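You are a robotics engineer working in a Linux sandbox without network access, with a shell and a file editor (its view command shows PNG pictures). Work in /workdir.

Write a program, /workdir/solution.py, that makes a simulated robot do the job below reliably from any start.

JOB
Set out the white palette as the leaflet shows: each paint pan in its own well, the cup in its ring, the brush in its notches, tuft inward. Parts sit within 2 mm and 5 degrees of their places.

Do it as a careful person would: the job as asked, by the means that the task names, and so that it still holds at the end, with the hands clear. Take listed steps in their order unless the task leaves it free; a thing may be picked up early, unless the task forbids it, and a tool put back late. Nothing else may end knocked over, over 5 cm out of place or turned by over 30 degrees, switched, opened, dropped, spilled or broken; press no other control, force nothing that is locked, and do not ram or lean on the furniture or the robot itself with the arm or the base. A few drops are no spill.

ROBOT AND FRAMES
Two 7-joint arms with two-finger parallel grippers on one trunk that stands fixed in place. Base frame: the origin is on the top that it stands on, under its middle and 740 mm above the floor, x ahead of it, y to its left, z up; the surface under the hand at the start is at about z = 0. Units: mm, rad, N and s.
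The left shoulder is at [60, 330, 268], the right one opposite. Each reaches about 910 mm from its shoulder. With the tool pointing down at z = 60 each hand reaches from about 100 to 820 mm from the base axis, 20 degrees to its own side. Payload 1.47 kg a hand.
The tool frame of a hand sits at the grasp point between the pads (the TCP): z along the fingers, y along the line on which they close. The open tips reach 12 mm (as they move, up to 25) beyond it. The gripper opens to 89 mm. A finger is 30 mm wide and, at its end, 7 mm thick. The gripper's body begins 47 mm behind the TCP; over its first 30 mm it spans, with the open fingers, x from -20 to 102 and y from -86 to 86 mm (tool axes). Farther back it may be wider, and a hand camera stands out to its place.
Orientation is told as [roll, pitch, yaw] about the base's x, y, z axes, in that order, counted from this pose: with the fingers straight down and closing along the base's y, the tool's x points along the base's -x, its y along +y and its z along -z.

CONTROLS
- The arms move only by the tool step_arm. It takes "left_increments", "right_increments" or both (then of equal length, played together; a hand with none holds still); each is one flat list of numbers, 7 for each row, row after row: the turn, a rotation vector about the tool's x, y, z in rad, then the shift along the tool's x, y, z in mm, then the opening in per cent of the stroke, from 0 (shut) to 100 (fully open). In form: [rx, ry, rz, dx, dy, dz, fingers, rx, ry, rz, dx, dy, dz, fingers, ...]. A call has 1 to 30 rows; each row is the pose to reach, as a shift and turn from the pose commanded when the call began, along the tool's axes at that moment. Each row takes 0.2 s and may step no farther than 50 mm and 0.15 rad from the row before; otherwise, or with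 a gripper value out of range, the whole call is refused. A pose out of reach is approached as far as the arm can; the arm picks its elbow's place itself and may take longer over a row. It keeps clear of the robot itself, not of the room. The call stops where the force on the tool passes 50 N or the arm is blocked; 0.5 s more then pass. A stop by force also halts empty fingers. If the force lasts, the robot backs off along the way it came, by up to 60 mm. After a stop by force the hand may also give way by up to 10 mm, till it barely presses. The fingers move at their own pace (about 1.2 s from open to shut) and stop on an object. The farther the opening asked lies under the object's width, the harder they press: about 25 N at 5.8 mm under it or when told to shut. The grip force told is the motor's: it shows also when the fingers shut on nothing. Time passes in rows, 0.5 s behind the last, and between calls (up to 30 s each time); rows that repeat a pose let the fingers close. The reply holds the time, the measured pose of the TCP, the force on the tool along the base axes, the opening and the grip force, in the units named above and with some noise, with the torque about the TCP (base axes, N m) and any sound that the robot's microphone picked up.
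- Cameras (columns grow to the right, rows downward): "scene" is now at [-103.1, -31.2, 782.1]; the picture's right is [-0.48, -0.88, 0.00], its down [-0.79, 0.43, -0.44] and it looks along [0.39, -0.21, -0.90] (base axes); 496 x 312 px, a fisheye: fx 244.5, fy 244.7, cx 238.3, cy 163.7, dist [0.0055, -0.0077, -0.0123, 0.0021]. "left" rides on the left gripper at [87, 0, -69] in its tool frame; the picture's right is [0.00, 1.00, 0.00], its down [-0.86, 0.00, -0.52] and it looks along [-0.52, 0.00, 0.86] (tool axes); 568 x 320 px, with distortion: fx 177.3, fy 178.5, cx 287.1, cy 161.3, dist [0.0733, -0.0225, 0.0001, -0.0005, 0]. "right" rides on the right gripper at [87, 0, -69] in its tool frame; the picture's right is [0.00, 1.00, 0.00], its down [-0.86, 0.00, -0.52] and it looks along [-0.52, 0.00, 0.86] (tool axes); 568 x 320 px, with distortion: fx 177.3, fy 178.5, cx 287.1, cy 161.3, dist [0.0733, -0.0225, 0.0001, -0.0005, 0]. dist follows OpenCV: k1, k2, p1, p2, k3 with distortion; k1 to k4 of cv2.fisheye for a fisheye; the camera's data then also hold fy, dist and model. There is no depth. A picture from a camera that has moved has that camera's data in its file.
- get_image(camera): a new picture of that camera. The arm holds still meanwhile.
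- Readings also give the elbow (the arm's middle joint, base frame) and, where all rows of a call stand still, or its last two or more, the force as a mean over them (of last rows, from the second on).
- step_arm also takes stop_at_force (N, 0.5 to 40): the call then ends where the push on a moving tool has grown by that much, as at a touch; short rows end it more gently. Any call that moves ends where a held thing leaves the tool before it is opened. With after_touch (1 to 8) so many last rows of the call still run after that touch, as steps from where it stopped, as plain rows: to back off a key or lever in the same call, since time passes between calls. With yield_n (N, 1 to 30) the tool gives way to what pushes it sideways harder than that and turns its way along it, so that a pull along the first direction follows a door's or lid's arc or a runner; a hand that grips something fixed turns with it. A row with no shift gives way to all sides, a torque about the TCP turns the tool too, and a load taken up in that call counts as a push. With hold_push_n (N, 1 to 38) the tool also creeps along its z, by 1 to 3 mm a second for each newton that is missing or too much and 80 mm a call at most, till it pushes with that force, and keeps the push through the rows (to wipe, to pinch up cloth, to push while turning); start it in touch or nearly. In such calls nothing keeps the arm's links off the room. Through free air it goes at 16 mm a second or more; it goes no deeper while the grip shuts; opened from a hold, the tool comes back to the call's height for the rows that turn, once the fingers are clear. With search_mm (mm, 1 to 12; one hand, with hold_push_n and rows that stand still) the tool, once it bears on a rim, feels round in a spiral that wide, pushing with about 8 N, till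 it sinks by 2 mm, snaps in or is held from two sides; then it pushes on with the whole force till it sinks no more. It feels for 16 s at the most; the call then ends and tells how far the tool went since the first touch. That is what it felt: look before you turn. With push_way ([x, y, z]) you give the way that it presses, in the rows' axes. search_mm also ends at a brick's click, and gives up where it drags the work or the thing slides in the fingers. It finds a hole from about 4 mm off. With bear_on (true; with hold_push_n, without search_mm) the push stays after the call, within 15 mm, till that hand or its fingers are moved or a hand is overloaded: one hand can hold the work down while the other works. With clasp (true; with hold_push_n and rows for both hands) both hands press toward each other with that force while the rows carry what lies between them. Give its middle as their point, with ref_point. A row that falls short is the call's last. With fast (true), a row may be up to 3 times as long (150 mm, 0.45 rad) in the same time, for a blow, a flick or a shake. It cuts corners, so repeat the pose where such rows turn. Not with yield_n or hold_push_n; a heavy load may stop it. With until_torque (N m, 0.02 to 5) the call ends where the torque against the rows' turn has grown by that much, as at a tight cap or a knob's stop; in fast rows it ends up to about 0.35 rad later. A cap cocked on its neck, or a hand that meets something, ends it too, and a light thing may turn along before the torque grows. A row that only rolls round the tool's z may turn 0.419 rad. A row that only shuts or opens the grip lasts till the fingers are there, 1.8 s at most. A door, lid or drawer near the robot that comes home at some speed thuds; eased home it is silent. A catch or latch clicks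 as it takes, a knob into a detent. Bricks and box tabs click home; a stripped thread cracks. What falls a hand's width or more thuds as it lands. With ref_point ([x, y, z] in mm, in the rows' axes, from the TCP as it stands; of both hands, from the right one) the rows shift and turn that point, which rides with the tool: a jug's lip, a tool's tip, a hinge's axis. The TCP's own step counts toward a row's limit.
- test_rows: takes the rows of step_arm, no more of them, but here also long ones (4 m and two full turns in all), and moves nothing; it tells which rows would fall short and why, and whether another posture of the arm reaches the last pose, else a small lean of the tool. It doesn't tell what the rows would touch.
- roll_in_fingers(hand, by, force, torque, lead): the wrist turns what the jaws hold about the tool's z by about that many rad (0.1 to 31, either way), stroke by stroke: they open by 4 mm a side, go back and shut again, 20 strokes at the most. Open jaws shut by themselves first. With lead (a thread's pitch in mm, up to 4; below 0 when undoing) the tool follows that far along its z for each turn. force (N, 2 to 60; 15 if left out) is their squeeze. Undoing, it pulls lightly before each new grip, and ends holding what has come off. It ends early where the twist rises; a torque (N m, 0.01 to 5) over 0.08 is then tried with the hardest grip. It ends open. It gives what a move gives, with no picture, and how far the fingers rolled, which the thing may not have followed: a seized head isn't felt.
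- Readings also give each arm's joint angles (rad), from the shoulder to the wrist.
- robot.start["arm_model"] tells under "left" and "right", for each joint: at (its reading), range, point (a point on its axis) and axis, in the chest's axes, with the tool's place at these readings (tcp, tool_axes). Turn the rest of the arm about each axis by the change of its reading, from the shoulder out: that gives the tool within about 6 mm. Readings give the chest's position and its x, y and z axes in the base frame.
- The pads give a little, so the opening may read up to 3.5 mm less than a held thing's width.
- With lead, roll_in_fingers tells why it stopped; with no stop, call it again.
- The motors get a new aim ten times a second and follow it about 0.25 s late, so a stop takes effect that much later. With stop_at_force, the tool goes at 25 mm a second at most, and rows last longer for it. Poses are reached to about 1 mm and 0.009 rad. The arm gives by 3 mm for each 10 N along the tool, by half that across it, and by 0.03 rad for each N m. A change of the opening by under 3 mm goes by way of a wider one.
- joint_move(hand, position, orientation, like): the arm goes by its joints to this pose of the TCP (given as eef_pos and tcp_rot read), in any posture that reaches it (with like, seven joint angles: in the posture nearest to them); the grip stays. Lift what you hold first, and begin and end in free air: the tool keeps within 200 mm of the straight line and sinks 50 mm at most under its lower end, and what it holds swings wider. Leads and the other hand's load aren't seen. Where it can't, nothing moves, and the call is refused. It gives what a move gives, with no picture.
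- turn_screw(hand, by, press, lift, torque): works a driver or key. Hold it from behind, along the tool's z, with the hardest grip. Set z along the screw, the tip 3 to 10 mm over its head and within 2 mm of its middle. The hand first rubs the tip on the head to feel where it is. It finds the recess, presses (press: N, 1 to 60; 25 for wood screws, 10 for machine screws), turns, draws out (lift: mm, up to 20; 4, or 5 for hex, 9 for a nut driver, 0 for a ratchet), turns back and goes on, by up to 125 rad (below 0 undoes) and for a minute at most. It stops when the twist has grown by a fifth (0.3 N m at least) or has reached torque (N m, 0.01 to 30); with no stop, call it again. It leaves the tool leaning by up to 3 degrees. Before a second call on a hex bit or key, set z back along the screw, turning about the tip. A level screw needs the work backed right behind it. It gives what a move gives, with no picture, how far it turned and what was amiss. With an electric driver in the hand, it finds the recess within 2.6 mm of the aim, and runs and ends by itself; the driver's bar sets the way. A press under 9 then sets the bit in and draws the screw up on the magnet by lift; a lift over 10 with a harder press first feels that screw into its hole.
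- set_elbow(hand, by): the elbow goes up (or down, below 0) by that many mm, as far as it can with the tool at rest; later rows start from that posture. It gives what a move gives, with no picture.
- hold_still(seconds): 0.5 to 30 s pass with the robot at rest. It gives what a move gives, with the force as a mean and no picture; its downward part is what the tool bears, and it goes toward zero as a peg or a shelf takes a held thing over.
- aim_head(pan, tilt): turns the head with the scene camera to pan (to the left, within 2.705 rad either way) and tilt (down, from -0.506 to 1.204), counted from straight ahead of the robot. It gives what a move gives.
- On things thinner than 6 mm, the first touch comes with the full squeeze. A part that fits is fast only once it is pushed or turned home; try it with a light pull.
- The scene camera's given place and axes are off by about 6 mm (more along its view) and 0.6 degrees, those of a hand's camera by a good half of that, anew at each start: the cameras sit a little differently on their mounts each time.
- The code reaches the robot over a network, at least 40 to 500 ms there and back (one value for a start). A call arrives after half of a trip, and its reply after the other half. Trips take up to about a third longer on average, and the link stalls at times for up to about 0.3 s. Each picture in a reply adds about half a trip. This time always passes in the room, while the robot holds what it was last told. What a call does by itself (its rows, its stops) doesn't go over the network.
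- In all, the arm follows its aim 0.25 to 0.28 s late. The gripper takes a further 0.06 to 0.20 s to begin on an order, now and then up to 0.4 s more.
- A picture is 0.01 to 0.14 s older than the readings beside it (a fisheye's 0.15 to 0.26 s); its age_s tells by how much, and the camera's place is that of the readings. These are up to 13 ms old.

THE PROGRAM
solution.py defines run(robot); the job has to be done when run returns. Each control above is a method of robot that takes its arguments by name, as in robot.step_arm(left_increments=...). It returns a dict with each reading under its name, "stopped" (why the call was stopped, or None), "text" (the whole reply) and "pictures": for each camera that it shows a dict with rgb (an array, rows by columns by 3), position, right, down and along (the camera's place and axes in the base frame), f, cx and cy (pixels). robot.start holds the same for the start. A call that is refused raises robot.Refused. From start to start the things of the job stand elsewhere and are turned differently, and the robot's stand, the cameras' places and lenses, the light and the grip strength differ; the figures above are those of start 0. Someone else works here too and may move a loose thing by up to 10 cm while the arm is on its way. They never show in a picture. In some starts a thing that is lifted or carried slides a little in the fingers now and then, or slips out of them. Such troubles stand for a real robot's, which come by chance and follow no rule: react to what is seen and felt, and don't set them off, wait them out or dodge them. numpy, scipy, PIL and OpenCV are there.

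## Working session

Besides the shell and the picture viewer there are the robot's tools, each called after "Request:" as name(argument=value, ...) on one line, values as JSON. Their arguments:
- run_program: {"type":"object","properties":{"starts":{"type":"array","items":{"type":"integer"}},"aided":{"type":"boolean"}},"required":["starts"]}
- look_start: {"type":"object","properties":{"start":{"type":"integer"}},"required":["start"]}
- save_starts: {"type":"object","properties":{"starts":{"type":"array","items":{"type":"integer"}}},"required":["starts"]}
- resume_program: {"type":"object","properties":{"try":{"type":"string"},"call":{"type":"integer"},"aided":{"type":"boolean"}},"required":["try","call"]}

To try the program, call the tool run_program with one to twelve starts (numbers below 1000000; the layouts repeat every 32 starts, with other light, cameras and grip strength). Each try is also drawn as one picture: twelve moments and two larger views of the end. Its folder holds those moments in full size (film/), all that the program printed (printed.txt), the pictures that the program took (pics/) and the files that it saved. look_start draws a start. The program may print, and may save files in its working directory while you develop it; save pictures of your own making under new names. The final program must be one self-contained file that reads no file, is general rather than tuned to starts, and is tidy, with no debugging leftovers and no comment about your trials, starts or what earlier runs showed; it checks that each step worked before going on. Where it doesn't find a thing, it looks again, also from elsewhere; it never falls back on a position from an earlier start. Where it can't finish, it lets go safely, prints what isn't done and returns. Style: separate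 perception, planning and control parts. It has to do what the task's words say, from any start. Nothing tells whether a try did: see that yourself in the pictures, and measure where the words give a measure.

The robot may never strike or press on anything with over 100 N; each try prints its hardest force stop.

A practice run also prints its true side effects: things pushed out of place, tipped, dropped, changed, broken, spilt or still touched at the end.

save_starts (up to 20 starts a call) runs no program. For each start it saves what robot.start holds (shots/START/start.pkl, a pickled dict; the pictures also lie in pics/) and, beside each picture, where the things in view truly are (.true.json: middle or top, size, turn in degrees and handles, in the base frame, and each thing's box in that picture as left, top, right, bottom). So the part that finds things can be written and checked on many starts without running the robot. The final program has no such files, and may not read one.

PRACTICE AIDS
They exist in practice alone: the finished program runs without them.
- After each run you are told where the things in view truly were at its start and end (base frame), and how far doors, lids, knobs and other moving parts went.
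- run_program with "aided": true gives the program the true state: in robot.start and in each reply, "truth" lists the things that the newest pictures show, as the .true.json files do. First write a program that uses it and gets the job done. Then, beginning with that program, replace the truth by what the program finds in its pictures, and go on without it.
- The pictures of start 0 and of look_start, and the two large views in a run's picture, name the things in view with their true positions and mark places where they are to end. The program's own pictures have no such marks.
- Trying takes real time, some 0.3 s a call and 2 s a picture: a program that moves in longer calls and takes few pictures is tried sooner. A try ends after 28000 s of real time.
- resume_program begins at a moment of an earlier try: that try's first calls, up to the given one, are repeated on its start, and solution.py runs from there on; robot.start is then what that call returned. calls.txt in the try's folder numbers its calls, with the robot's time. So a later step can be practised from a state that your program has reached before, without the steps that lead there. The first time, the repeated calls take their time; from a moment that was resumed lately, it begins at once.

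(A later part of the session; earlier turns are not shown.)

```bash
cd /workdir && ls && wc -l src/*.py && cat build.sh && cat src/p0_job.py
```

```text
__pycache__
ba0.py
ba1.py
ba2.py
base_explore.py
build.sh
cam.py
col0.py
dev_tail.py
dump.py
e1.py
e2.py
e3.py
e4.py
ed.py
exp1.py
exp2.py
exp3.py
leaf.py
lib.py
logm.py
mont.py
old_explore7.py
pics
rep.py
runs
s1.pkl
s2.pkl
shots
solution.py
sph.py
src
src_bak1
src_bak2
start0
t1.py
t10.py
t11.py
t12.py
t13.py
t14.py
t15.py
t16.py
t17.py
t18.py
t19.py
t2.py
t20.py
t21.py
t22.py
t3.py
t4.py
t5.py
t6.py
t7.py
t8.py
t9.py
t_det.py
t_pal.py
t_plan.py
t_room.py
v
x0.pkl
  172 src/p0_job.py
  331 src/p1_see.py
  130 src/p2_palette.py
  295 src/p3_scene.py
  427 src/p4_plan.py
  534 src/p5_control.py
 1889 total
#!/bin/bash
cd /workdir
if [ "$1" = final ]; then cat src/p*.py | grep -v '^ *debug(' > solution.py; else cat src/p*.py dev_tail.py > solution.py; fi
python -m py_compile solution.py && wc -l solution.py
"""Sets out the watercolour palette as its leaflet shows.

Lengths are in mm and poses are 4x4 matrices. Joint angles are in rad, other angles in degrees.
"""
import contextlib
import copy
import functools
import itertools
from dataclasses import dataclass, field

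import cv2
import numpy as np
from numpy.linalg import inv, norm
from scipy import ndimage, optimize, special
from scipy.sparse.csgraph import dijkstra
from scipy.spatial.distance import cdist
from scipy.spatial.transform import Rotation


# ======================================================================================
# Geometry and the job
# ======================================================================================

def pose(x=0.0, y=0.0, z=0.0, yaw=0.0, pitch=0.0):
    matrix = np.eye(4)
    matrix[:3, :3] = Rotation.from_euler("ZY", [yaw, pitch], degrees=True).as_matrix()
    matrix[:3, 3] = x, y, z
    return matrix


def twist(shift, turn):
    """The pose made of a shift and a rotation vector in rad."""
    matrix = np.eye(4)
    matrix[:3, :3] = Rotation.from_rotvec(turn).as_matrix()
    matrix[:3, 3] = shift
    return matrix


def carry(frame, points):
    return np.asarray(points, float) @ frame[:3, :3].T + frame[:3, 3]


def raised(frame, height):
    return pose(z=height) @ frame


def yaw_of(frame):
    return np.degrees(np.arctan2(frame[1, 0], frame[0, 0]))


def tilt_of(frame):
    return np.degrees(np.arccos(np.clip(frame[2, 2], -1, 1)))


def apart(a, b):
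    """Level distance between two poses."""
    return norm(a[:2, 3] - b[:2, 3])


def unit(vectors):
    return vectors / (norm(vectors, axis=-1, keepdims=True) + 1e-12)


def box(length, width, low, high, x=0.0, y=0.0):
    return np.array([(x + i * length / 2, y + j * width / 2, z)
                     for z in (low, high) for i in (-1, 1) for j in (-1, 1)])


def drum(radius, *heights, count=28):
    angles = np.arange(count) * 2 * np.pi / count
    return np.array([(radius * np.cos(a), radius * np.sin(a), z) for z in heights for a in angles])


def spindle(*sections):
    """Points on a round body along x, from its (x, radius) sections."""
    return np.vstack([drum(radius, x, count=12)[:, [2, 0, 1]] for x, radius in sections])


@dataclass(eq=False)
class Kind:
    """The shape of a sort of part and the ways to hold it, in the part's own frame."""
    layers: list        # convex patches of one colour each, in the order in which they are drawn
    shape: np.ndarray   # corners of its convex hull
    balls: np.ndarray   # spheres (x, y, z, radius) that cover it
    grips: list         # (yaw of the tool, width between the pads)
    alike: list         # yaws that leave the part as it was
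    grip_x: float       # where along x it is held
    tips: float         # height of the fingertips in a grip
    top: float
    lying: float        # height of its origin when it lies on a flat surface
    sink: float         # depth of its seat in the palette
    leeway: tuple       # distance and angle by which it may be seen off its place
    shading: float      # how far brightness counts beside hue when it is matched to a picture

    def body(self, frame):
        return carry(frame, self.shape)


PAN = Kind(layers=[box(19, 30, 0, 10.5), box(19, 30, 10.5, 10.5), box(16.6, 27.6, 10.5, 11)],
           shape=box(19, 30, 0, 11), balls=np.array([[0, -6, 5, 14], [0, 6, 5, 14]]),
           grips=[(90, 19), (0, 30)], alike=[0, 180],
           grip_x=0, tips=5.5, top=10.5, lying=0, sink=4, leeway=(2.0, 7), shading=1.0)
CUP = Kind(layers=[drum(20, 26, 34), drum(20, 34), drum(17.8, 34)],
           shape=drum(20, 0, 34), balls=np.array([[0, 0, 17, 26]]),
           grips=[(0, 40)], alike=list(range(0, 360, 30)),
           grip_x=0, tips=14, top=34, lying=0, sink=5, leeway=(2.5, 7), shading=0.2)
BRUSH = Kind(layers=[spindle((56, 3.2), (64, 3.8), (79.5, 0.4)),
                     spindle((-79.5, 2.2), (-62.5, 4.5), (36, 4.5)), spindle((36, 4.5), (56, 3.3))],
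             shape=spindle((-79.5, 2.2), (-62.5, 4.5), (64, 4.5), (79.5, 0.4)),
             balls=np.array([[x, 0, 0, 8] for x in range(-75, 76, 15)]),
             grips=[(0, 9), (180, 9)], alike=[0],
             grip_x=-12, tips=-7, top=4.5, lying=4.5, sink=6.5, leeway=(1.3, 3), shading=0.15)

# Colours in a picture that is balanced on the table; the paints stand in the leaflet's order.
TABLE_COLOUR = np.array([82.0, 104.0, 94.0])
WHITE = np.array([215.0, 220.0, 222.0])
PAINTS = {"yellow": (217, 197, 54), "orange": (222, 108, 56), "red": (189, 62, 64),
          "pink": (220, 122, 168), "purple": (114, 76, 168), "blue": (64, 80, 176),
          "teal": (63, 164, 179), "green": (80, 147, 83), "beige": (200, 172, 126),
          "brown": (97, 65, 55), "grey": (130, 137, 148), "black": (58, 59, 62)}

# The palette's frame lies under its middle, with x toward the ring and y toward the notches.
PLATE_LENGTH, PLATE_WIDTH, PLATE_TOP = 270.0, 150.0, 16.0
WELL_SIZE, PAINT_SIZE = (20.3, 31.3), (16.6, 27.6)
MIXING_WELL = (90.0, 50.0, PLATE_TOP, 68.4, 34.4)
PALETTE_BODY = [box(PLATE_LENGTH, PLATE_WIDTH, 0, PLATE_TOP),
                box(8, 22, 0, 30, -90, 52), box(8, 22, 0, 30, -20, 52),
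                drum(25, 0, 21) + [103, -26, 0]]
PLACES = {name: pose(-112 + 33 * (i % 6), -50 * (i // 6), 12) for i, name in enumerate(PAINTS)}
PLACES.update(cup=pose(103, -26, 16), brush=pose(-43, 52, 28))
# The brush starts on a rest, given here in the brush's frame.
REST_HEIGHT = 15.0
REST_BODY = box(92, 29, -REST_HEIGHT, 2.5, x=-14.5)
KINDS = {**dict.fromkeys(PAINTS, PAN), "cup": CUP, "brush": BRUSH}

HANDS = ("left", "right")
CAMERA_MOUNT = np.array([87.0, 0.0, -69.0])
CAMERA_SLANT = 31.1
TOOL_DOWN = np.diag([-1.0, 1.0, -1.0, 1.0])
STROKE = 89.0


def tip_depth(opening):
    """How far the fingertips reach beyond the TCP."""
    return np.interp(opening, [0, 8, 20, 30, 36, 45, 62, 89],
                     [24.6, 25.1, 25.3, 24.9, 24.6, 23.7, 20.8, 12.2])


def turned_like(kind, found, wanted):
    """Of the poses that a part's symmetry makes the same, the one nearest to the wanted one."""
    yaw = yaw_of(inv(found) @ wanted)
    period = 360 / len(kind.alike)
    return found @ pose(yaw=yaw if kind is CUP else period * round(yaw / period))


def squared(held, meant):
    """A part's pose in the tool's frame after the pads have centred it and turned it square."""
    square = meant.copy()
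    square[[0, 2], 3] = held[[0, 2], 3]
    return square


def difference(a, b):
    """Distance and angle between two poses."""
    offset = inv(a) @ b
    return norm(offset[:3, 3]), np.degrees(Rotation.from_matrix(offset[:3, :3]).magnitude())


def is_near(a, b, distance, angle):
    return all(np.less(difference(a, b), (distance, angle)))
```

```bash
cd /workdir && cat src/p1*.py src/p2*.py
```

```text
# ======================================================================================
# Perception
# ======================================================================================

# A lens holds a camera's corrections: shift, turn, share of the focal length, centre.
LENS_SPREAD = np.array([3, 3, 7, 0.007, 0.007, 0.007, 0.01, 2, 2])


def finger_blocks(opening):
    """Convex blocks that cover both fingers, in the tool's frame."""
    inner, tip = opening / 2, tip_depth(opening)
    blocks = [box(30, 8, tip - 20, tip, y=inner + 4), box(32, 13, tip - 62, tip - 18, y=inner + 6.5),
              np.vstack([box(38, 16, tip - 62, tip - 44, y=inner + 11), box(38, 56, -88, -78, y=inner / 2 + 34)])]
    return blocks + [block * [1, -1, 1] for block in blocks]


class View:
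    """A picture with its camera; for a hand's camera also the tool's pose, its opening and its load."""

    def __init__(self, picture, lens=None, tool=None, opening=None, load=()):
        self.picture = picture
        self.rgb = picture["rgb"].astype(np.float32)
        self.axes = np.array([picture["right"], picture["down"], picture["along"]])
        self.origin = np.array(picture["position"])
        self.lens = np.zeros(len(LENS_SPREAD)) if lens is None else lens
        self.tool, self.load = tool, list(load)
        self.palette = None     # its pose, if this view gave it
        self.hidden = np.zeros(self.rgb.shape[:2], bool)
        if tool is not None:
            self.hidden = self.cover([carry(tool, block) for block in finger_blocks(opening)], 2)
            self.hidden[-20:] = True

    def seen_in(self, frame):
        """The same view with its camera's place given in another frame."""
        view = copy.copy(self)
        view.origin, view.axes = carry(inv(frame), self.origin), self.axes @ frame[:3, :3]
        return view

    def rays(self, points, lens=None):
        """Points in the camera's frame."""
        lens = self.lens if lens is None else lens
        local = (np.asarray(points, float) - self.origin) @ self.axes.T - lens[:3]
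        return local @ Rotation.from_rotvec(lens[3:6]).as_matrix()

    def optics(self, lens=None):
        lens = self.lens if lens is None else lens
        picture = self.picture
        return (np.array([picture["f"], picture["fy"]]) * (1 + lens[6]),
                np.array([picture["cx"], picture["cy"]]) + lens[7:9])

    def project(self, points, lens=None):
        """Pixels of points; those behind the camera land far outside the picture."""
        ray, k = self.rays(points, lens), self.picture["dist"]
        if self.picture["model"] == "fisheye":
            angle = np.arctan2(norm(ray[..., :2], axis=-1, keepdims=True), ray[..., 2:])
            flat = unit(ray[..., :2]) * angle * np.polyval([*k[3::-1], 1], np.minimum(angle, 1.3) ** 2)
        else:
            flat = ray[..., :2] / np.maximum(ray[..., 2:], 1.0)
            square = np.minimum((flat ** 2).sum(-1, keepdims=True), 3.2)
            skew = np.array([k[3], k[2]])
            flat = flat * (np.polyval([k[4], k[1], k[0], 1], square) + 2 * (flat @ skew)[..., None]) + square * skew
        focal, centre = self.optics(lens)
        return flat * focal + centre

    def straighten(self, pixels):
        """Where a pinhole camera would show these pixels of a hand's camera."""
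        focal, centre = self.optics()
        flat = ((pixels - centre) / focal)[:, None]
        return cv2.undistortPoints(flat, np.eye(3), np.asarray(self.picture["dist"], float))[:, 0] * focal[0]

    def pinhole(self, points):
        ray = self.rays(points)
        return ray[:, :2] / np.maximum(ray[:, 2:], 1.0) * self.optics()[0][0]

    def cover(self, bodies, margin=0):
        """Mask of the pixels that convex bodies cover."""
        mask = np.zeros(self.rgb.shape[:2], np.uint8)
        for body in bodies:
            corners = np.clip(self.project(body), -3000, 3000).round().astype(np.int32)
            cv2.fillConvexPoly(mask, cv2.convexHull(corners), 1)
        return cv2.dilate(mask, cv2.getStructuringElement(cv2.MORPH_ELLIPSE, (2 * margin + 1,) * 2)) > 0

    def sample(self, image, points):
        """An image's values at a grid of points; zero outside the picture."""
        pixels = np.clip(self.project(points), -9, 9999).astype(np.float32)
        return cv2.remap(image.astype(np.float32), pixels[..., 0], pixels[..., 1], cv2.INTER_LINEAR)

    def shows(self, points):
        return self.sample(~self.hidden, np.reshape(points, (1, -1, 3)))[0] > 0.99

    def table_share(self, points):
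        return self.sample(self.table, np.reshape(points, (1, -1, 3))).mean()

    def shows_bare(self, corners):
        """Whether an area of the table is bare, as far as the fingers and their load leave it in sight."""
        area = self.cover([corners], 2) & ~self.hidden & ~self.cover(self.load, 4)
        return self.table[area].sum() >= 0.8 * area.sum()

    def surroundings(self, reach, cell):
        """A grid over the table below the camera."""
        return Grid(self.origin[:2] - reach, self.origin[:2] + reach, cell)

    def range_to(self, frame):
        return norm(frame[:3, 3] - self.origin)

    def table(self):
        """Mask of the bare green table."""
        level = np.log(cv2.GaussianBlur(self.rgb, (0, 0), 1.0) + 4)
        green = level[..., 1] - (level[..., 0] + level[..., 2]) / 2
        warmth = level[..., 0] - level[..., 2]
        mask = (green > 0.085) & (green < 0.27) & (level[..., 1] > np.log(26)) & ~self.hidden
        return mask & (abs(warmth - np.median(warmth[mask])) < 0.13) if mask.any() else mask

    def balanced(self):
        """The picture with its colour cast and exposure taken out by the table's colour."""
        return self.rgb * TABLE_COLOUR / np.median(self.rgb[self.table], axis=0) if self.table.any() else self.rgb

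    def spline(self):
        return ndimage.spline_filter(self.rgb.mean(axis=2, dtype=float))


class Grid:
    """A level grid of points over the table: rows along x, columns along y."""

    def __init__(self, low, high, cell):
        self.low, self.cell = np.array(low, float), cell
        self.xy = np.stack(np.meshgrid(*[np.arange(a, b, cell) for a, b in zip(low, high)], indexing="ij"), -1)
        self.shape = self.xy.shape[:2]

    def at(self, height):
        return np.dstack([self.xy, np.full(self.shape, height)])

    def read(self, values, points):
        """The values of the cells under points."""
        cells = np.clip(((points[..., :2] - self.low) / self.cell).round().astype(int), 0, np.array(self.shape) - 1)
        return values[cells[..., 0], cells[..., 1]]

    def footprint(self, body, margin=0.0):
        mask = np.zeros(self.shape, np.uint8)
        corners = cv2.convexHull(((body[:, :2] - self.low) / self.cell)[:, ::-1].round().astype(np.int32))
        cv2.fillConvexPoly(mask, corners, 1)
        cv2.polylines(mask, [corners], True, 1, 1 + 2 * round(margin / self.cell))
        return mask > 0


# ---- Parts ---------------------------------------------------------------------------

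ON_SURFACE = (8, 8, 0, 0, 0, 25)
AT_ANY_HEIGHT = (8, 8, 10, 0, 0, 25)


@dataclass
class Fit:
    pose: np.ndarray
    colours: np.ndarray     # of the kind's layers
    score: float            # share of the patch's contrast that the shape explains


def weigh(kind, differences):
    return differences - (1 - kind.shading) * differences.mean(axis=1, keepdims=True)


class Patch:
    """The pixels of a view on and around a part, and the background behind it."""

    def __init__(self, view, kind, frame, blur, band, masked):
        self.view = view
        bodies = [carry(frame, layer) for layer in kind.layers]
        usable = ~(view.hidden | view.cover(masked, 1))
        body = view.cover(bodies, band - 1)
        rows, columns = np.nonzero(view.cover(bodies, band) & usable)
        image = cv2.GaussianBlur(view.balanced, (0, 0), blur) if blur else view.balanced
        outside = (usable & ~body).astype(np.float32)
        spread = cv2.GaussianBlur(np.dstack([image * outside[..., None], outside]), (0, 0), 3)[rows, columns]
        self.seen = image[rows, columns]
        self.background = (spread[:, :3] + 1e-3 * TABLE_COLOUR) / (spread[:, 3:] + 1e-3)
        self.size = len(rows)
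        self.pixels = view.straighten(np.c_[columns, rows].astype(float)) if self.size else None

    def match(self, kind, frame, softness):
        """Draws the part with the colours that fit best; gives what is left over, and the colours."""
        shares = np.ones((self.size, 1))
        for layer in kind.layers:
            corners = self.view.pinhole(carry(frame, layer))
            corners = corners[cv2.convexHull(corners.astype(np.float32), returnPoints=False)[:, 0]]
            inward = unit(np.roll(corners, -1, axis=0) - corners) @ [[0, 1], [-1, 0]]
            depth = (self.pixels @ inward.T - (corners * inward).sum(1)).min(axis=1, keepdims=True)
            covered = special.ndtr(depth / softness)
            shares = np.hstack([shares * (1 - covered), covered])
        wanted = self.seen - shares[:, :1] * self.background
        expected = np.outer(np.arange(shares.shape[1]) > 0, 0.75 * WHITE)
        colours = np.linalg.solve(shares.T @ shares + 0.1 * np.eye(len(expected)), shares.T @ wanted + 0.1 * expected)
        return weigh(kind, wanted - shares @ colours), colours[1:]


def fit_part(kind, views, guess, spread=ON_SURFACE, axes=None, masked=(), rough=True):
    """Moves a part's pose until its drawing matches the views; None if they don't show it.

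    spread tells how far it may shift along and turn about the axes (its own, unless given).
    """
    spread = np.array(spread, float)
    spread[3] *= kind is not BRUSH
    spread[5] *= kind is not CUP
    free = np.flatnonzero(spread)
    pivot = guess.copy()
    pivot[:3, :3] = (guess if axes is None else axes)[:3, :3]
    pivot[:3, 3] = carry(guess, [0, 0, kind.top])
    hold = inv(pivot) @ guess

    def placed(x):
        change = np.zeros(6)
        change[free] = x[:-1]
        return pivot @ twist(change[:3], np.radians(change[3:])) @ hold

    def errors(x):
        frame = placed(x)
        left = [patch.match(kind, frame, np.hypot(x[-1], blur))[0].ravel() / 12 for patch in patches]
        return np.concatenate(left + [x[:-1] / spread[free], [(x[-1] - 0.9) * 4]])

    x = np.r_[np.zeros(len(free)), 0.9]
    for blur, band in [(2.0, 7), (0.8, 4), (0, 3)][0 if rough else 1:]:
        patches = [Patch(view, kind, placed(x), blur, band, masked) for view in views]
        patches = [patch for patch in patches if patch.size > 40]
        if not patches:
            return None
        slopes = lambda x: optimize.approx_fprime(x, errors, 0.02)
        x = optimize.least_squares(errors, x, slopes, loss="soft_l1", ftol=1e-3, max_nfev=12).x
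    matches = [patch.match(kind, placed(x), abs(x[-1])) for patch in patches]
    left = sum((rest ** 2).sum() for rest, _ in matches)
    contrast = sum((weigh(kind, patch.seen - patch.background) ** 2).sum() for patch in patches)
    return Fit(placed(x), np.median([colours for _, colours in matches], axis=0), 1 - left / contrast)


def tone(rgb):
    """Lightness, warmth and greenness of colours, scaled so that distances tell paints apart."""
    red, green, blue = np.moveaxis(np.log(np.maximum(rgb, 0) + 15), -1, 0)
    return np.stack([(red + green + blue) / 4, red - blue, 2 * green - red - blue], -1).astype(np.float32)


PAINT_TONES = tone(np.array(list(PAINTS.values())))


def blobs(grid, mask, least_area):
    """Centre, direction, length and width of each connected region of a mask."""
    labels, _ = ndimage.label(mask)
    for label, window in enumerate(ndimage.find_objects(labels), 1):
        cells = grid.xy[window][labels[window] == label]
        if len(cells) * grid.cell ** 2 >= least_area:
            centre = cells.mean(axis=0)
            _, sizes, (along, _) = np.linalg.svd(cells - centre, full_matrices=False)
            yield centre, along, *(sizes * np.sqrt(12 / len(cells)))


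def suggest_pans(view, grid, height):
    """Poses of patches that have a paint's colour and about its size."""
    points = grid.at(height + PAN.top)
    tones = tone(view.sample(cv2.GaussianBlur(view.balanced, (0, 0), 0.6), points))
    references = np.vstack([PAINT_TONES, tone(np.array([TABLE_COLOUR * 0.6, TABLE_COLOUR, TABLE_COLOUR * 1.5, WHITE]))])
    nearest = np.argmin([((tones - reference) ** 2).sum(-1) for reference in references], axis=0)
    nearest[view.sample(~view.hidden, points) < 0.99] = -1
    found = []
    for index in range(len(PAINTS)):
        mask = ndimage.binary_opening(nearest == index, np.ones((4, 4)))
        found += [pose(*centre, height, np.degrees(np.arctan2(along[1], along[0])) + 90)
                  for centre, along, length, width in blobs(grid, mask, 150) if 16 < length < 48 and width < 36]
    return found


def suggest_cups(view, grid, height):
    """Poses of blue rings as wide as the cup's rim."""
    tones = tone(view.sample(view.balanced, grid.at(height + CUP.top)))
    blue = np.clip(-tones[..., 1] - 0.15, 0, 0.25)
    radius = norm(np.indices((25, 25)) - 12, axis=0) * grid.cell
    rim, inside = (radius > 17) & (radius < 21), radius < 13
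    score = cv2.filter2D(blue, -1, (rim / rim.sum() - inside / inside.sum()).astype(np.float32))
    peaks = (score == ndimage.maximum_filter(score, 21)) & (score > 0.06)
    return [pose(*xy, height) for xy in grid.xy[peaks][np.argsort(-score[peaks])[:3]]]


def suggest_brushes(view, grid, height):
    """Poses of slim red bars as long as the handle, each way round."""
    tones = tone(view.sample(view.balanced, grid.at(height)))
    mask = (tones[..., 2] < -0.3) & (tones[..., 1] > 0.15)
    return [pose(*(centre + 21 * way), height, np.degrees(np.arctan2(way[1], way[0])))
            for centre, along, length, width in blobs(grid, mask, 450) if 85 < length < 150 and width < 20
            for way in (along, -along)]


SUGGEST = {PAN: suggest_pans, CUP: suggest_cups, BRUSH: suggest_brushes}


def nearest_paint(colour):
    return list(PAINTS)[norm(PAINT_TONES - tone(colour), axis=1).argmin()]


def could_be(name, fit):
    """Whether no other paint is much nearer to the colour seen."""
    distances = dict(zip(PAINTS, norm(PAINT_TONES - tone(fit.colours[-1]), axis=1)))
    return name not in PAINTS or distances[name] < min(distances.values()) + 0.15


def stands_out(view, frame):
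    """Whether a pan at this pose shows paint against the white plate, as an empty well does not."""
    middle, around = (view.sample(view.balanced.min(axis=2), carry(frame, points)[None])[0]
                      for points in (box(6, 12, 8, 10), box(33, 12, 4, 4).tolist() + box(12, 42, 4, 4).tolist()))
    return np.median(middle) < 0.79 * np.percentile(around, 75)


def is_convincing(kind, fit, on_plate=()):
    """Whether a fitted shape has the colours of its kind; on_plate are its views if it lies on the palette."""
    if fit is None or fit.score < 0.6:
        return False
    if kind is PAN:
        _, rim, paint = fit.colours
        distances = norm(PAINT_TONES - tone(paint), axis=1)
        if on_plate:
            return distances.min() < 0.55 and np.mean([stands_out(view, fit.pose) for view in on_plate]) >= 0.5
        colourless = nearest_paint(paint) in ("grey", "black")
        if colourless and (paint.max() > min(rim.min() - 25, 175) or norm(tone(paint)[1:]) > 0.22):
            return False
        return 70 < rim.min() and rim.max() < 380 and np.ptp(rim) < 0.22 * rim.max() and distances.min() < 0.55
    if kind is CUP:
        _, rim, inside = tone(fit.colours)
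        return fit.colours[1].min() > 40 and rim[1] < min(-0.25, inside[1] - 0.15) and abs(inside[2]) < 0.2
    _, handle, ferrule = tone(fit.colours)
    return handle[2] < -0.3 and ferrule[1] > 0.2 and ferrule[2] > -0.05


# ---- The palette ---------------------------------------------------------------------

def palette_edges():
    """Points on the plate's outline, its wells' rims and the paints' borders, the way to their dark side, and names."""
    rectangles = [("outline", 0, 0, PLATE_TOP, PLATE_LENGTH, PLATE_WIDTH), ("well", *MIXING_WELL)]
    for name in PAINTS:
        x, y, z = PLACES[name][:3, 3]
        rectangles += [("well", x, y, PLATE_TOP, *WELL_SIZE), (name, x, y, z + PAN.top, *PAINT_SIZE)]
    points, normals, names = [], [], []
    for name, x, y, z, *size in rectangles:
        for axis, sign in itertools.product((0, 1), (-1, 1)):
            across, along = np.eye(3)[axis] * sign, np.eye(3)[1 - axis]
            for share in np.linspace(-0.5, 0.5, round(size[1 - axis] / 5) + 1)[1:-1]:
                points.append([x, y, z] + across * size[axis] / 2 + along * share * size[1 - axis])
                normals.append(across if name == "outline" else -across)
                names.append(name)
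    return np.array(points), np.array(normals), np.array(names)


EDGE_POINTS, EDGE_NORMALS, EDGE_NAMES = palette_edges()
ON_OUTLINE, ON_PAINT = EDGE_NAMES == "outline", np.isin(EDGE_NAMES, list(PAINTS))


@dataclass
class Edges:
    """The palette's edge points that a view should show, and the steps in brightness found for them."""
    chosen: np.ndarray      # indices of the points
    points: np.ndarray      # in the palette's frame
    pixels: np.ndarray      # of the steps
    across: np.ndarray      # their directions
    found: np.ndarray
    noise: np.ndarray       # in pixels

    def misses(self, view, frame, lens):
        return ((view.project(carry(frame, self.points), lens) - self.pixels) * self.across).sum(1)


@dataclass
class PaletteFit:
    pose: np.ndarray
    lens: np.ndarray
    holds: bool = False
    marks: int = 0          # number of points inside the outline that lie on an edge
    doubt: float = np.inf   # how far the edges leave the pose open, in mm


def find_edges(view, frame, lens, reach, scene):
    """Searches across the palette's edges for the step from bright to dark."""
    points, normals = carry(frame, EDGE_POINTS), EDGE_NORMALS @ frame[:3, :3].T
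    pixels = view.project(points, lens)
    along = unit(view.project(points + 0.1 * np.cross([0, 0, 1], normals), lens) - pixels)
    across = along @ [[0, 1], [-1, 0]]
    across *= np.sign(((view.project(points + 0.1 * normals, lens) - pixels) * across).sum(1, keepdims=True))
    side = ON_OUTLINE * ((view.project(points * [1, 1, 0], lens) - pixels) * across).sum(1)
    steps = np.arange(-reach - 2, reach + 2.01, 0.25)
    lines = pixels[:, None] + steps[:, None] * across[:, None]

    def is_clear(bodies):
        mask = (view.hidden | view.cover(bodies, 1)).astype(np.uint8)
        return ~ndimage.map_coordinates(mask, lines.T[::-1], order=0, cval=1).any(axis=0)

    standing, pans = scene.covering(view, frame)
    expected = np.where(ON_PAINT, np.isin(EDGE_NAMES, list(scene.seated)), is_clear(pans)) & is_clear(standing)
    steep = unit(view.origin - points)[:, 2] > np.where(ON_PAINT, 0.5, 0.35)
    chosen = np.flatnonzero(expected & steep & ((side < 2) | (side > reach + 2)))
    strips = lines[chosen, :, None] + np.array([[-1], [0], [1]]) * along[chosen, None, None]
    profiles = ndimage.map_coordinates(view.spline, strips.T[::-1], mode="nearest", prefilter=False).mean(axis=0).T
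    fall = -4 * ndimage.gaussian_filter1d(profiles, 1.5, axis=1, order=1)
    peak = fall[:, 8:-8].argmax(axis=1) + 8
    before, top, after = (fall[np.arange(len(chosen)), peak + i] for i in (-1, 0, 1))
    offsets = steps[peak] + 0.125 * (before - after) / (before - 2 * top + after - 1e-9)
    found = (top > np.where(ON_OUTLINE & (side < 2), 8, 2.5)[chosen]) & (top >= before) & (top >= after)
    # A side of the plate that shows only as a sliver blurs into one step with the top's edge.
    lowered = EDGE_POINTS - np.outer((side > 0) & (side < 2), [0, 0, PLATE_TOP / 2])
    return Edges(chosen, lowered[chosen], pixels[chosen] + offsets[:, None] * across[chosen], across[chosen],
                 found, np.where(ON_PAINT | (side > 0), 0.8, 0.3)[chosen])


def fit_palette(views, guess, scene, reaches=(3, 2, 1.5), free_lens=False):
    """Moves the palette's pose, and the views' common lens if it is free, until its edges match."""
    spread = np.r_[10, 10, 0.1, LENS_SPREAD if free_lens else []]
    x = np.r_[0, 0, 0, views[0].lens if free_lens else []]

    def state(x):
        return guess @ pose(x[0], x[1], 0, np.degrees(x[2])), x[3:] if free_lens else None

    def misses(x):
        return np.concatenate([edges.misses(view, *state(x)) for view, edges in zip(views, seen)])

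    for reach in reaches:
        seen = [find_edges(view, *state(x), reach, scene) for view in views]
        found, noise = np.concatenate([(edges.found, edges.noise) for edges in seen], axis=1)
        if found.sum() < 15:
            return PaletteFit(guess, views[0].lens)
        slopes = optimize.approx_fprime(x, misses, spread * 1e-3) * spread
        miss, step = misses(x), np.zeros(len(x))
        for _ in range(12):
            weights = found / (noise ** 2 + ((miss + slopes @ step) * 1.5 / reach) ** 2)
            normal = slopes.T @ (weights[:, None] * slopes) + np.eye(len(x))
            step = -np.linalg.solve(normal, slopes.T @ (weights * miss) + x / spread)
        x = x + step * spread
    fit = PaletteFit(*state(x), holds=True, doubt=10 * np.sqrt(np.diag(inv(normal))[:2].max()))
    for view, edges in zip(views, seen):
        hit = edges.found & (abs(edges.misses(view, *state(x))) < 0.6 + edges.noise)
        outer, inner = hit[ON_OUTLINE[edges.chosen]], hit[~ON_OUTLINE[edges.chosen]]
        fit.holds &= outer.sum() >= 0.65 * len(outer) - 1 and inner.sum() >= 0.5 * len(inner) - 1
        fit.marks += inner.sum()
    return fit


def suggest_palettes(view, grid):
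    """Poses of white rectangles of the plate's size with table around them, the likeliest first."""
    points = grid.at(PLATE_TOP)
    colours = view.sample(view.balanced * ~view.hidden[..., None], points)
    white = (colours.min(-1) > 125) & (np.ptp(colours, axis=-1) < 0.16 * colours.max(-1))
    contrast = white.astype(np.float32) - view.sample(view.table, points)
    half = round(180 / grid.cell)
    offsets = (np.indices((2 * half + 1,) * 2).transpose(1, 2, 0) - half) * grid.cell
    yaws, scores = np.arange(0, 180, 3), []
    for yaw in yaws:
        depth = (np.array([PLATE_LENGTH, PLATE_WIDTH]) / 2 - abs(offsets @ pose(yaw=yaw)[:2, :2])).min(-1)
        kernel = np.tanh(depth / 3) * np.where(depth > 0, 0.3 + np.exp(-abs(depth) / 12), depth > -22)
        scores.append(cv2.filter2D(contrast, -1, (kernel / abs(kernel).sum()).astype(np.float32),
                                   borderType=cv2.BORDER_CONSTANT))
    best = np.max(scores, axis=0)
    peaks = (best == ndimage.maximum_filter(best, 25)) & (best > 0.35)
    found = zip(best[peaks], grid.xy[peaks], yaws[np.argmax(scores, axis=0)[peaks]])
    return [pose(*xy, 0, yaw) for _, xy, yaw in sorted(found, key=lambda peak: -peak[0])]
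```

```bash
cd /workdir && cat src/p3*.py
```

```text
# ---- The room and what lies in it ----------------------------------------------------

FAR = 80.0
DIRECTIONS = np.array([pose(yaw=yaw, pitch=-rise)[:3, 0] for rise in (-25, 0, 20, 45, 70)
                       for yaw in np.arange(0, 360, 22.5)] + [[0, 0, 1], [0, 0, -1]])


class Solid:
    """A convex obstacle, held as the planes that enclose it."""

    def __init__(self, corners, frame=np.eye(4)):
        corners = carry(frame, corners)
        self.normals = DIRECTIONS @ frame[:3, :3].T
        self.offsets = (corners @ self.normals.T).max(axis=0)
        self.low, self.high = corners.min(axis=0), corners.max(axis=0)


def gaps(solids, balls):
    """How far each sphere (x, y, z, radius) is from the nearest solid, up to FAR."""
    centres, radii = balls.reshape(-1, 4)[:, :3], balls.reshape(-1, 4)[:, 3]
    lows, highs = centres.T - radii - FAR, centres.T + radii + FAR
    result = np.full(len(radii), FAR)
    for solid in solids:
        near = np.flatnonzero((lows < solid.high[:, None]).all(axis=0) & (highs > solid.low[:, None]).all(axis=0))
        outside = (centres[near] @ solid.normals.T - solid.offsets).max(axis=1)
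        result[near] = np.minimum(result[near], outside - radii[near])
    return result.reshape(balls.shape[:-1])


TABLE = Solid(box(4000, 4000, -50, 0))
LOW_CLUTTER = Solid(box(4000, 4000, -50, 20))
HEAD_POST = [Solid(drum(48, 0, 25)), Solid(box(76, 56, 0, 290)), Solid(drum(90, 720, 880), pose(-120)),
             Solid(np.vstack([box(76, 56, 230, 290), box(60, 56, 720, 720, x=-120)]))]
LEAFLET_HEIGHT, LEAFLET_LEAN, LEAFLETS_BEYOND = 272.0, 96.0, 300.0


class Room:
    """The walls and the standing leaflets, judged by where the bare table has been seen."""

    def __init__(self):
        self.grid = Grid((-200, -1000), (950, 1400), 5)
        self.bare = np.zeros(self.grid.shape, bool)
        self.flat = np.zeros(self.grid.shape, bool)
        self.tall = self.back = self.left = self.solids = None

    def add(self, view):
        points = self.grid.at(0)
        table = cv2.morphologyEx(view.table.astype(np.uint8), cv2.MORPH_CLOSE, np.ones((2, 2)))
        table = cv2.erode(table, cv2.getStructuringElement(cv2.MORPH_ELLIPSE, (7, 7)))
        self.bare |= (view.sample(table, points) > 0.99) & (unit(view.origin - points)[..., 2] > 0.45)
        self.rebuild()

    def rebuild(self):
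        x, y = self.grid.xy[:, 0, 0], self.grid.xy[0, :, 1]
        table = ndimage.binary_opening(self.bare, np.ones((4, 4)))
        self.back, self.left = x[table.any(axis=1)].max() - 5, y[table.any(axis=0)].max() - 5
        unknown = ndimage.binary_opening(~(self.bare | self.flat), np.ones((15, 15)))
        self.tall = unknown & (x > LEAFLETS_BEYOND)[:, None]
        self.solids = [Solid(box(200, 4000, -50, 2000, x=self.back + 100)),
                       Solid(box(4000, 200, -50, 2000, y=self.left + 100))]
        fronts = x[self.tall.argmax(axis=0)].reshape(-1, 6).min(axis=1) - 5
        feet = ndimage.minimum_filter1d(np.where(y[::6] < self.left - 30, fronts, self.back), 3)
        for side, front, foot in zip(y[::6], fronts, feet):
            if side < self.left - 30 and front < self.back - 60:
                ridge = max(front, foot + LEAFLET_LEAN)
                step = LEAFLET_HEIGHT * np.clip((front - foot) / LEAFLET_LEAN, 0, 1)
                section = [(front, 0), (front, step), (ridge, LEAFLET_HEIGHT), (self.back, LEAFLET_HEIGHT), (self.back, 0)]
                self.solids.append(Solid([(a, side + b, z) for a, z in section for b in (-4, 29)]))

    def is_open(self, frame):
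        """Whether a place lies on the table and clear of the leaflets."""
        inside = frame[0, 3] < self.back and frame[1, 3] < self.left
        return inside and not self.grid.read(self.tall, carry(frame, drum(20, 0))).all()


SAME_THING = 18.0   # sightings that lie nearer together show one part


@dataclass(eq=False)
class Thing:
    """A loose part."""
    kind: Kind
    pose: np.ndarray
    seen_from: float = np.inf                       # range of the view that gave the pose
    tones: list = field(default_factory=list)       # of a pan's paint, one for each sighting

    @property
    def body(self):
        return self.kind.body(self.pose)


class Scene:
    """All that is known of the room, the palette and the parts."""

    def __init__(self):
        self.room = Room()
        self.palette = self.rest = None
        self.things = []
        self.seated = set()

    def place(self, name):
        return self.palette @ PLACES[name]

    def is_over_palette(self, frame):
        if self.palette is None:
            return False
        offset = (inv(self.palette) @ frame)[:2, 3]
        return all(abs(offset) < np.array([PLATE_LENGTH, PLATE_WIDTH]) / 2)

    def is_on_rest(self, thing):
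        is_raised = thing.kind is BRUSH and thing.pose[2, 3] > 10 and not self.is_over_palette(thing.pose)
        return is_raised and (self.rest is None or apart(self.rest, thing.pose) < 50)

    def move(self, thing, frame):
        thing.pose = frame
        if self.is_on_rest(thing):
            self.rest = frame

    def bodies(self, kind, frame):
        """The known bodies beside a part of this kind that is seen at a pose."""
        bodies = [thing.body for thing in self.things if thing.kind is not kind or apart(thing.pose, frame) > SAME_THING]
        bodies += [KINDS[name].body(self.place(name)) for name in self.seated]
        return bodies + ([] if kind is BRUSH or self.rest is None else [carry(self.rest, REST_BODY)])

    def solids(self, without=None):
        """The low obstacles: the palette, the parts and the brush's rest."""
        solids = [Solid(thing.kind.shape, thing.pose) for thing in self.things if thing is not without]
        if self.rest is not None and not (without and self.is_on_rest(without)):
            solids.append(Solid(REST_BODY, self.rest))
        if self.palette is not None:
            solids += [Solid(body, self.palette) for body in PALETTE_BODY]
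            solids += [Solid(KINDS[name].shape, self.place(name)) for name in self.seated]
        return solids

    def covering(self, view, frame):
        """The bodies that may hide edges of the palette, were it at this pose; the seated pans apart."""
        seated = {name: KINDS[name].body(frame @ PLACES[name]) for name in self.seated}
        standing = [carry(frame, body) for body in PALETTE_BODY[1:]] + [thing.body for thing in self.things]
        return (standing + view.load + [body for name, body in seated.items() if name not in PAINTS],
                [body for name, body in seated.items() if name in PAINTS])

    def move_palette(self, frame):
        self.palette = frame
        self.room.flat |= self.room.grid.footprint(carry(frame, PALETTE_BODY[0]), 10)
        self.room.rebuild()

    def find_palette(self, view, free_lens=False):
        """Looks for the palette all over a view."""
        guesses = [guess for guess in suggest_palettes(view, view.surroundings(450, 4))
                   if guess[0, 3] < self.room.back - 180 and guess[1, 3] < self.room.left - 60]
        fits = [fit_palette([view], guess @ pose(yaw=yaw), self, (8, 6, 4, 3, 2, 1.5), free_lens)
                for guess in guesses[:4] for yaw in (0, 180)]
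        fits = [fit for fit in fits if fit.holds and fit.marks > 15 and fit.doubt < (9 if free_lens else 1)]
        if fits:
            self.move_palette(max(fits, key=lambda fit: fit.marks).pose)
        return bool(fits)

    def follow_palette(self, view):
        """Takes the palette's pose from a calibrated view, if the view gives it."""
        if view.shows(carry(self.palette, EDGE_POINTS)).mean() < 0.2:
            return
        fit = fit_palette([view], self.palette, self)
        if not fit.holds and self.find_palette(view):
            fit = fit_palette([view], self.palette, self)
        if fit.holds and fit.marks > 8 and fit.doubt < 0.35:
            self.move_palette(fit.pose)
            view.palette = fit.pose

    def sightings(self, kind, view, on_palette):
        """Fits of the parts of a kind that a view shows on the table or on the palette, the best first."""
        height = PLATE_TOP + kind.lying if on_palette else REST_HEIGHT if kind is BRUSH else 0
        fits = [self.fit_loose(kind, view, guess) for guess in SUGGEST[kind](view, view.surroundings(340, 2), height)
                if self.is_over_palette(guess) == on_palette and self.is_worth_fitting(kind, guess, view)]
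        return sorted((fit for fit in fits if self.is_real(kind, fit, view)), key=lambda fit: -fit.score)

    def fit_loose(self, kind, view, guess, spread=ON_SURFACE):
        return fit_part(kind, [view], guess, spread, masked=self.bodies(kind, guess) + view.load)

    def is_real(self, kind, fit, view):
        """Whether a fit shows a part; dull colours abound, so a pan on the table must have table around it."""
        on_palette = bool(fit) and self.is_over_palette(fit.pose)
        if not is_convincing(kind, fit, [view] * on_palette):
            return False
        if on_palette or kind is not PAN:
            return True
        body, width = kind.body(fit.pose), max(1, round(530 / view.range_to(fit.pose)))
        known = self.bodies(kind, fit.pose) + view.load + [carry(self.palette, PALETTE_BODY[0])]
        ring = view.cover([body], 2 + 2 * width) & ~(view.cover([body], 1 + width) | view.hidden | view.cover(known, 2))
        is_dull = nearest_paint(fit.colours[-1]) in ("beige", "brown", "grey", "black")
        return view.table[ring].sum() >= (0.82 if is_dull else 0.5) * ring.sum()

    def find_parts(self, view):
        """Drops the things that a view shows to be gone, and notes those that it shows on the table."""
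        self.things = [thing for thing in self.things if not self.is_gone(thing, view)]
        for kind in (CUP, BRUSH, PAN):
            for fit in self.sightings(kind, view, False)[:None if kind is PAN else 1]:
                self.note(kind, fit, view)

    def find_on_palette(self, name, view):
        """The pose in the palette's frame at which a view shows a part lying on the palette, or None."""
        fits = [fit for fit in self.sightings(KINDS[name], view, True) if could_be(name, fit)]
        return inv(self.palette) @ fits[0].pose if fits else None

    @staticmethod
    def is_gone(thing, view):
        points = carry(thing.pose, box(16, 6, thing.kind.top / 2, thing.kind.top))
        return view.range_to(thing.pose) < 520 and view.table_share(points) > 0.9

    def is_worth_fitting(self, kind, guess, view):
        top = carry(guess, [0, 0, kind.top])
        if view.range_to(guess) > 520 or unit(view.origin - top)[2] < 0.45 or not self.room.is_open(guess):
            return False
        if not view.shows(kind.body(guess)).mean() > 0.7:
            return False
        if not self.is_over_palette(guess) and view.table_share(carry(guess, drum(40, 0))) < 0.2:
            return False
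        return kind is BRUSH or not view.sample(view.cover(self.bodies(kind, guess) + view.load), top[None, None])[0, 0]

    def note(self, kind, fit, view):
        """Merges a sighting with the thing that is known there."""
        known = [thing for thing in self.things if thing.kind is kind and apart(thing.pose, fit.pose) <= SAME_THING]
        thing = known[0] if known else Thing(kind, fit.pose)
        self.things = [other for other in self.things if other not in known] + [thing]
        if view.range_to(fit.pose) < max(1.2 * thing.seen_from, 260):
            self.move(thing, turned_like(kind, fit.pose, thing.pose))
            thing.seen_from = view.range_to(fit.pose)
        thing.tones.append(tone(fit.colours[-1]))
        self.room.flat |= self.room.grid.footprint(thing.body, 10)

    def measure(self, thing, view):
        """Takes a thing's pose from a close view; if the view doesn't show it, the thing is forgotten."""
        fit = self.fit_loose(thing.kind, view, thing.pose)
        if fit and thing.kind is BRUSH and not self.is_over_palette(fit.pose):
            free = self.fit_loose(BRUSH, view, fit.pose, AT_ANY_HEIGHT) or fit
            height = min((BRUSH.lying, REST_HEIGHT), key=lambda height: abs(height - free.pose[2, 3]))
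            fit = self.fit_loose(BRUSH, view, raised(free.pose, height - free.pose[2, 3]))
        if not self.is_real(thing.kind, fit, view):
            self.things.remove(thing)
            return False
        self.move(thing, fit.pose)
        return True

    def fit_on_palette(self, name, views, guess, spread):
        """Fits a part in the palette's frame; None if the views don't show it there."""
        kind, views = KINDS[name], [view.seen_in(view.palette) for view in views]
        others = [KINDS[other].body(PLACES[other]) for other in self.seated - {name}]
        fit = fit_part(kind, views, guess, spread, masked=others, rough=kind is BRUSH or guess is not PLACES[name])
        debug('fit', name, len(views), fit and ((inv(PLACES[name]) @ fit.pose)[:3, 3], np.array(difference(PLACES[name], fit.pose)), float(round(fit.score, 2)), bool(is_convincing(kind, fit, views)), fit.colours.round().astype(int).tolist()))
        return fit if is_convincing(kind, fit, views) else None

    @staticmethod
    def is_in_place(name, fit):
        kind, place = KINDS[name], PLACES[name]
        if not (fit and could_be(name, fit)):
            return False
        height = fit.pose[2, 3] - place[2, 3]
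        return abs(height) < 3.2 and is_near(raised(place, height), turned_like(kind, fit.pose, place), *kind.leeway)

    def note_on_palette(self, name, fit):
        """Notes a part that lies on the palette as loose, even if it seems to have dropped into its place."""
        kind = KINDS[name]
        frame = turned_like(kind, PLACES[name], fit.pose) if self.is_in_place(name, fit) else fit.pose
        self.things.append(Thing(kind, self.palette @ frame, 0, [tone(fit.colours[-1])]))

    def judge(self, name, views):
        """Measures a seated part in views from several sides; if it is out of place, it counts as loose again."""
        fit = self.fit_on_palette(name, views, PLACES[name], AT_ANY_HEIGHT)
        if not self.is_in_place(name, fit):
            self.seated.remove(name)
            if fit:
                self.note_on_palette(name, fit)

    def pick_up(self, thing):
        """Forgets a thing that has been taken, and with it the sightings that fit no part."""
        named = self.named().values()
        self.things = [other for other in self.things if other in named and other is not thing]

    def named(self):
        """The loose things by name; each paint goes to one pan at most."""
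        names = [name for name in PAINTS if name not in self.seated]
        pans = [thing for thing in self.things if thing.kind is PAN]
        result = {}
        if names and pans:
            tones = [np.median(pan.tones, axis=0) for pan in pans]
            distances = cdist(tone(np.array([PAINTS[name] for name in names])), tones)
            costs = np.minimum(distances, 0.5) + [0.04 / len(pan.tones) for pan in pans]
            result = {names[i]: pans[j] for i, j in zip(*optimize.linear_sum_assignment(costs))
                      if distances[i, j] < min(0.5, distances[:, j].min() + 0.12)}
        for name in ("cup", "brush"):
            fitting = [thing for thing in self.things if thing.kind is KINDS[name]]
            if fitting and name not in self.seated:
                result[name] = max(fitting, key=lambda thing: len(thing.tones))
        return result
```

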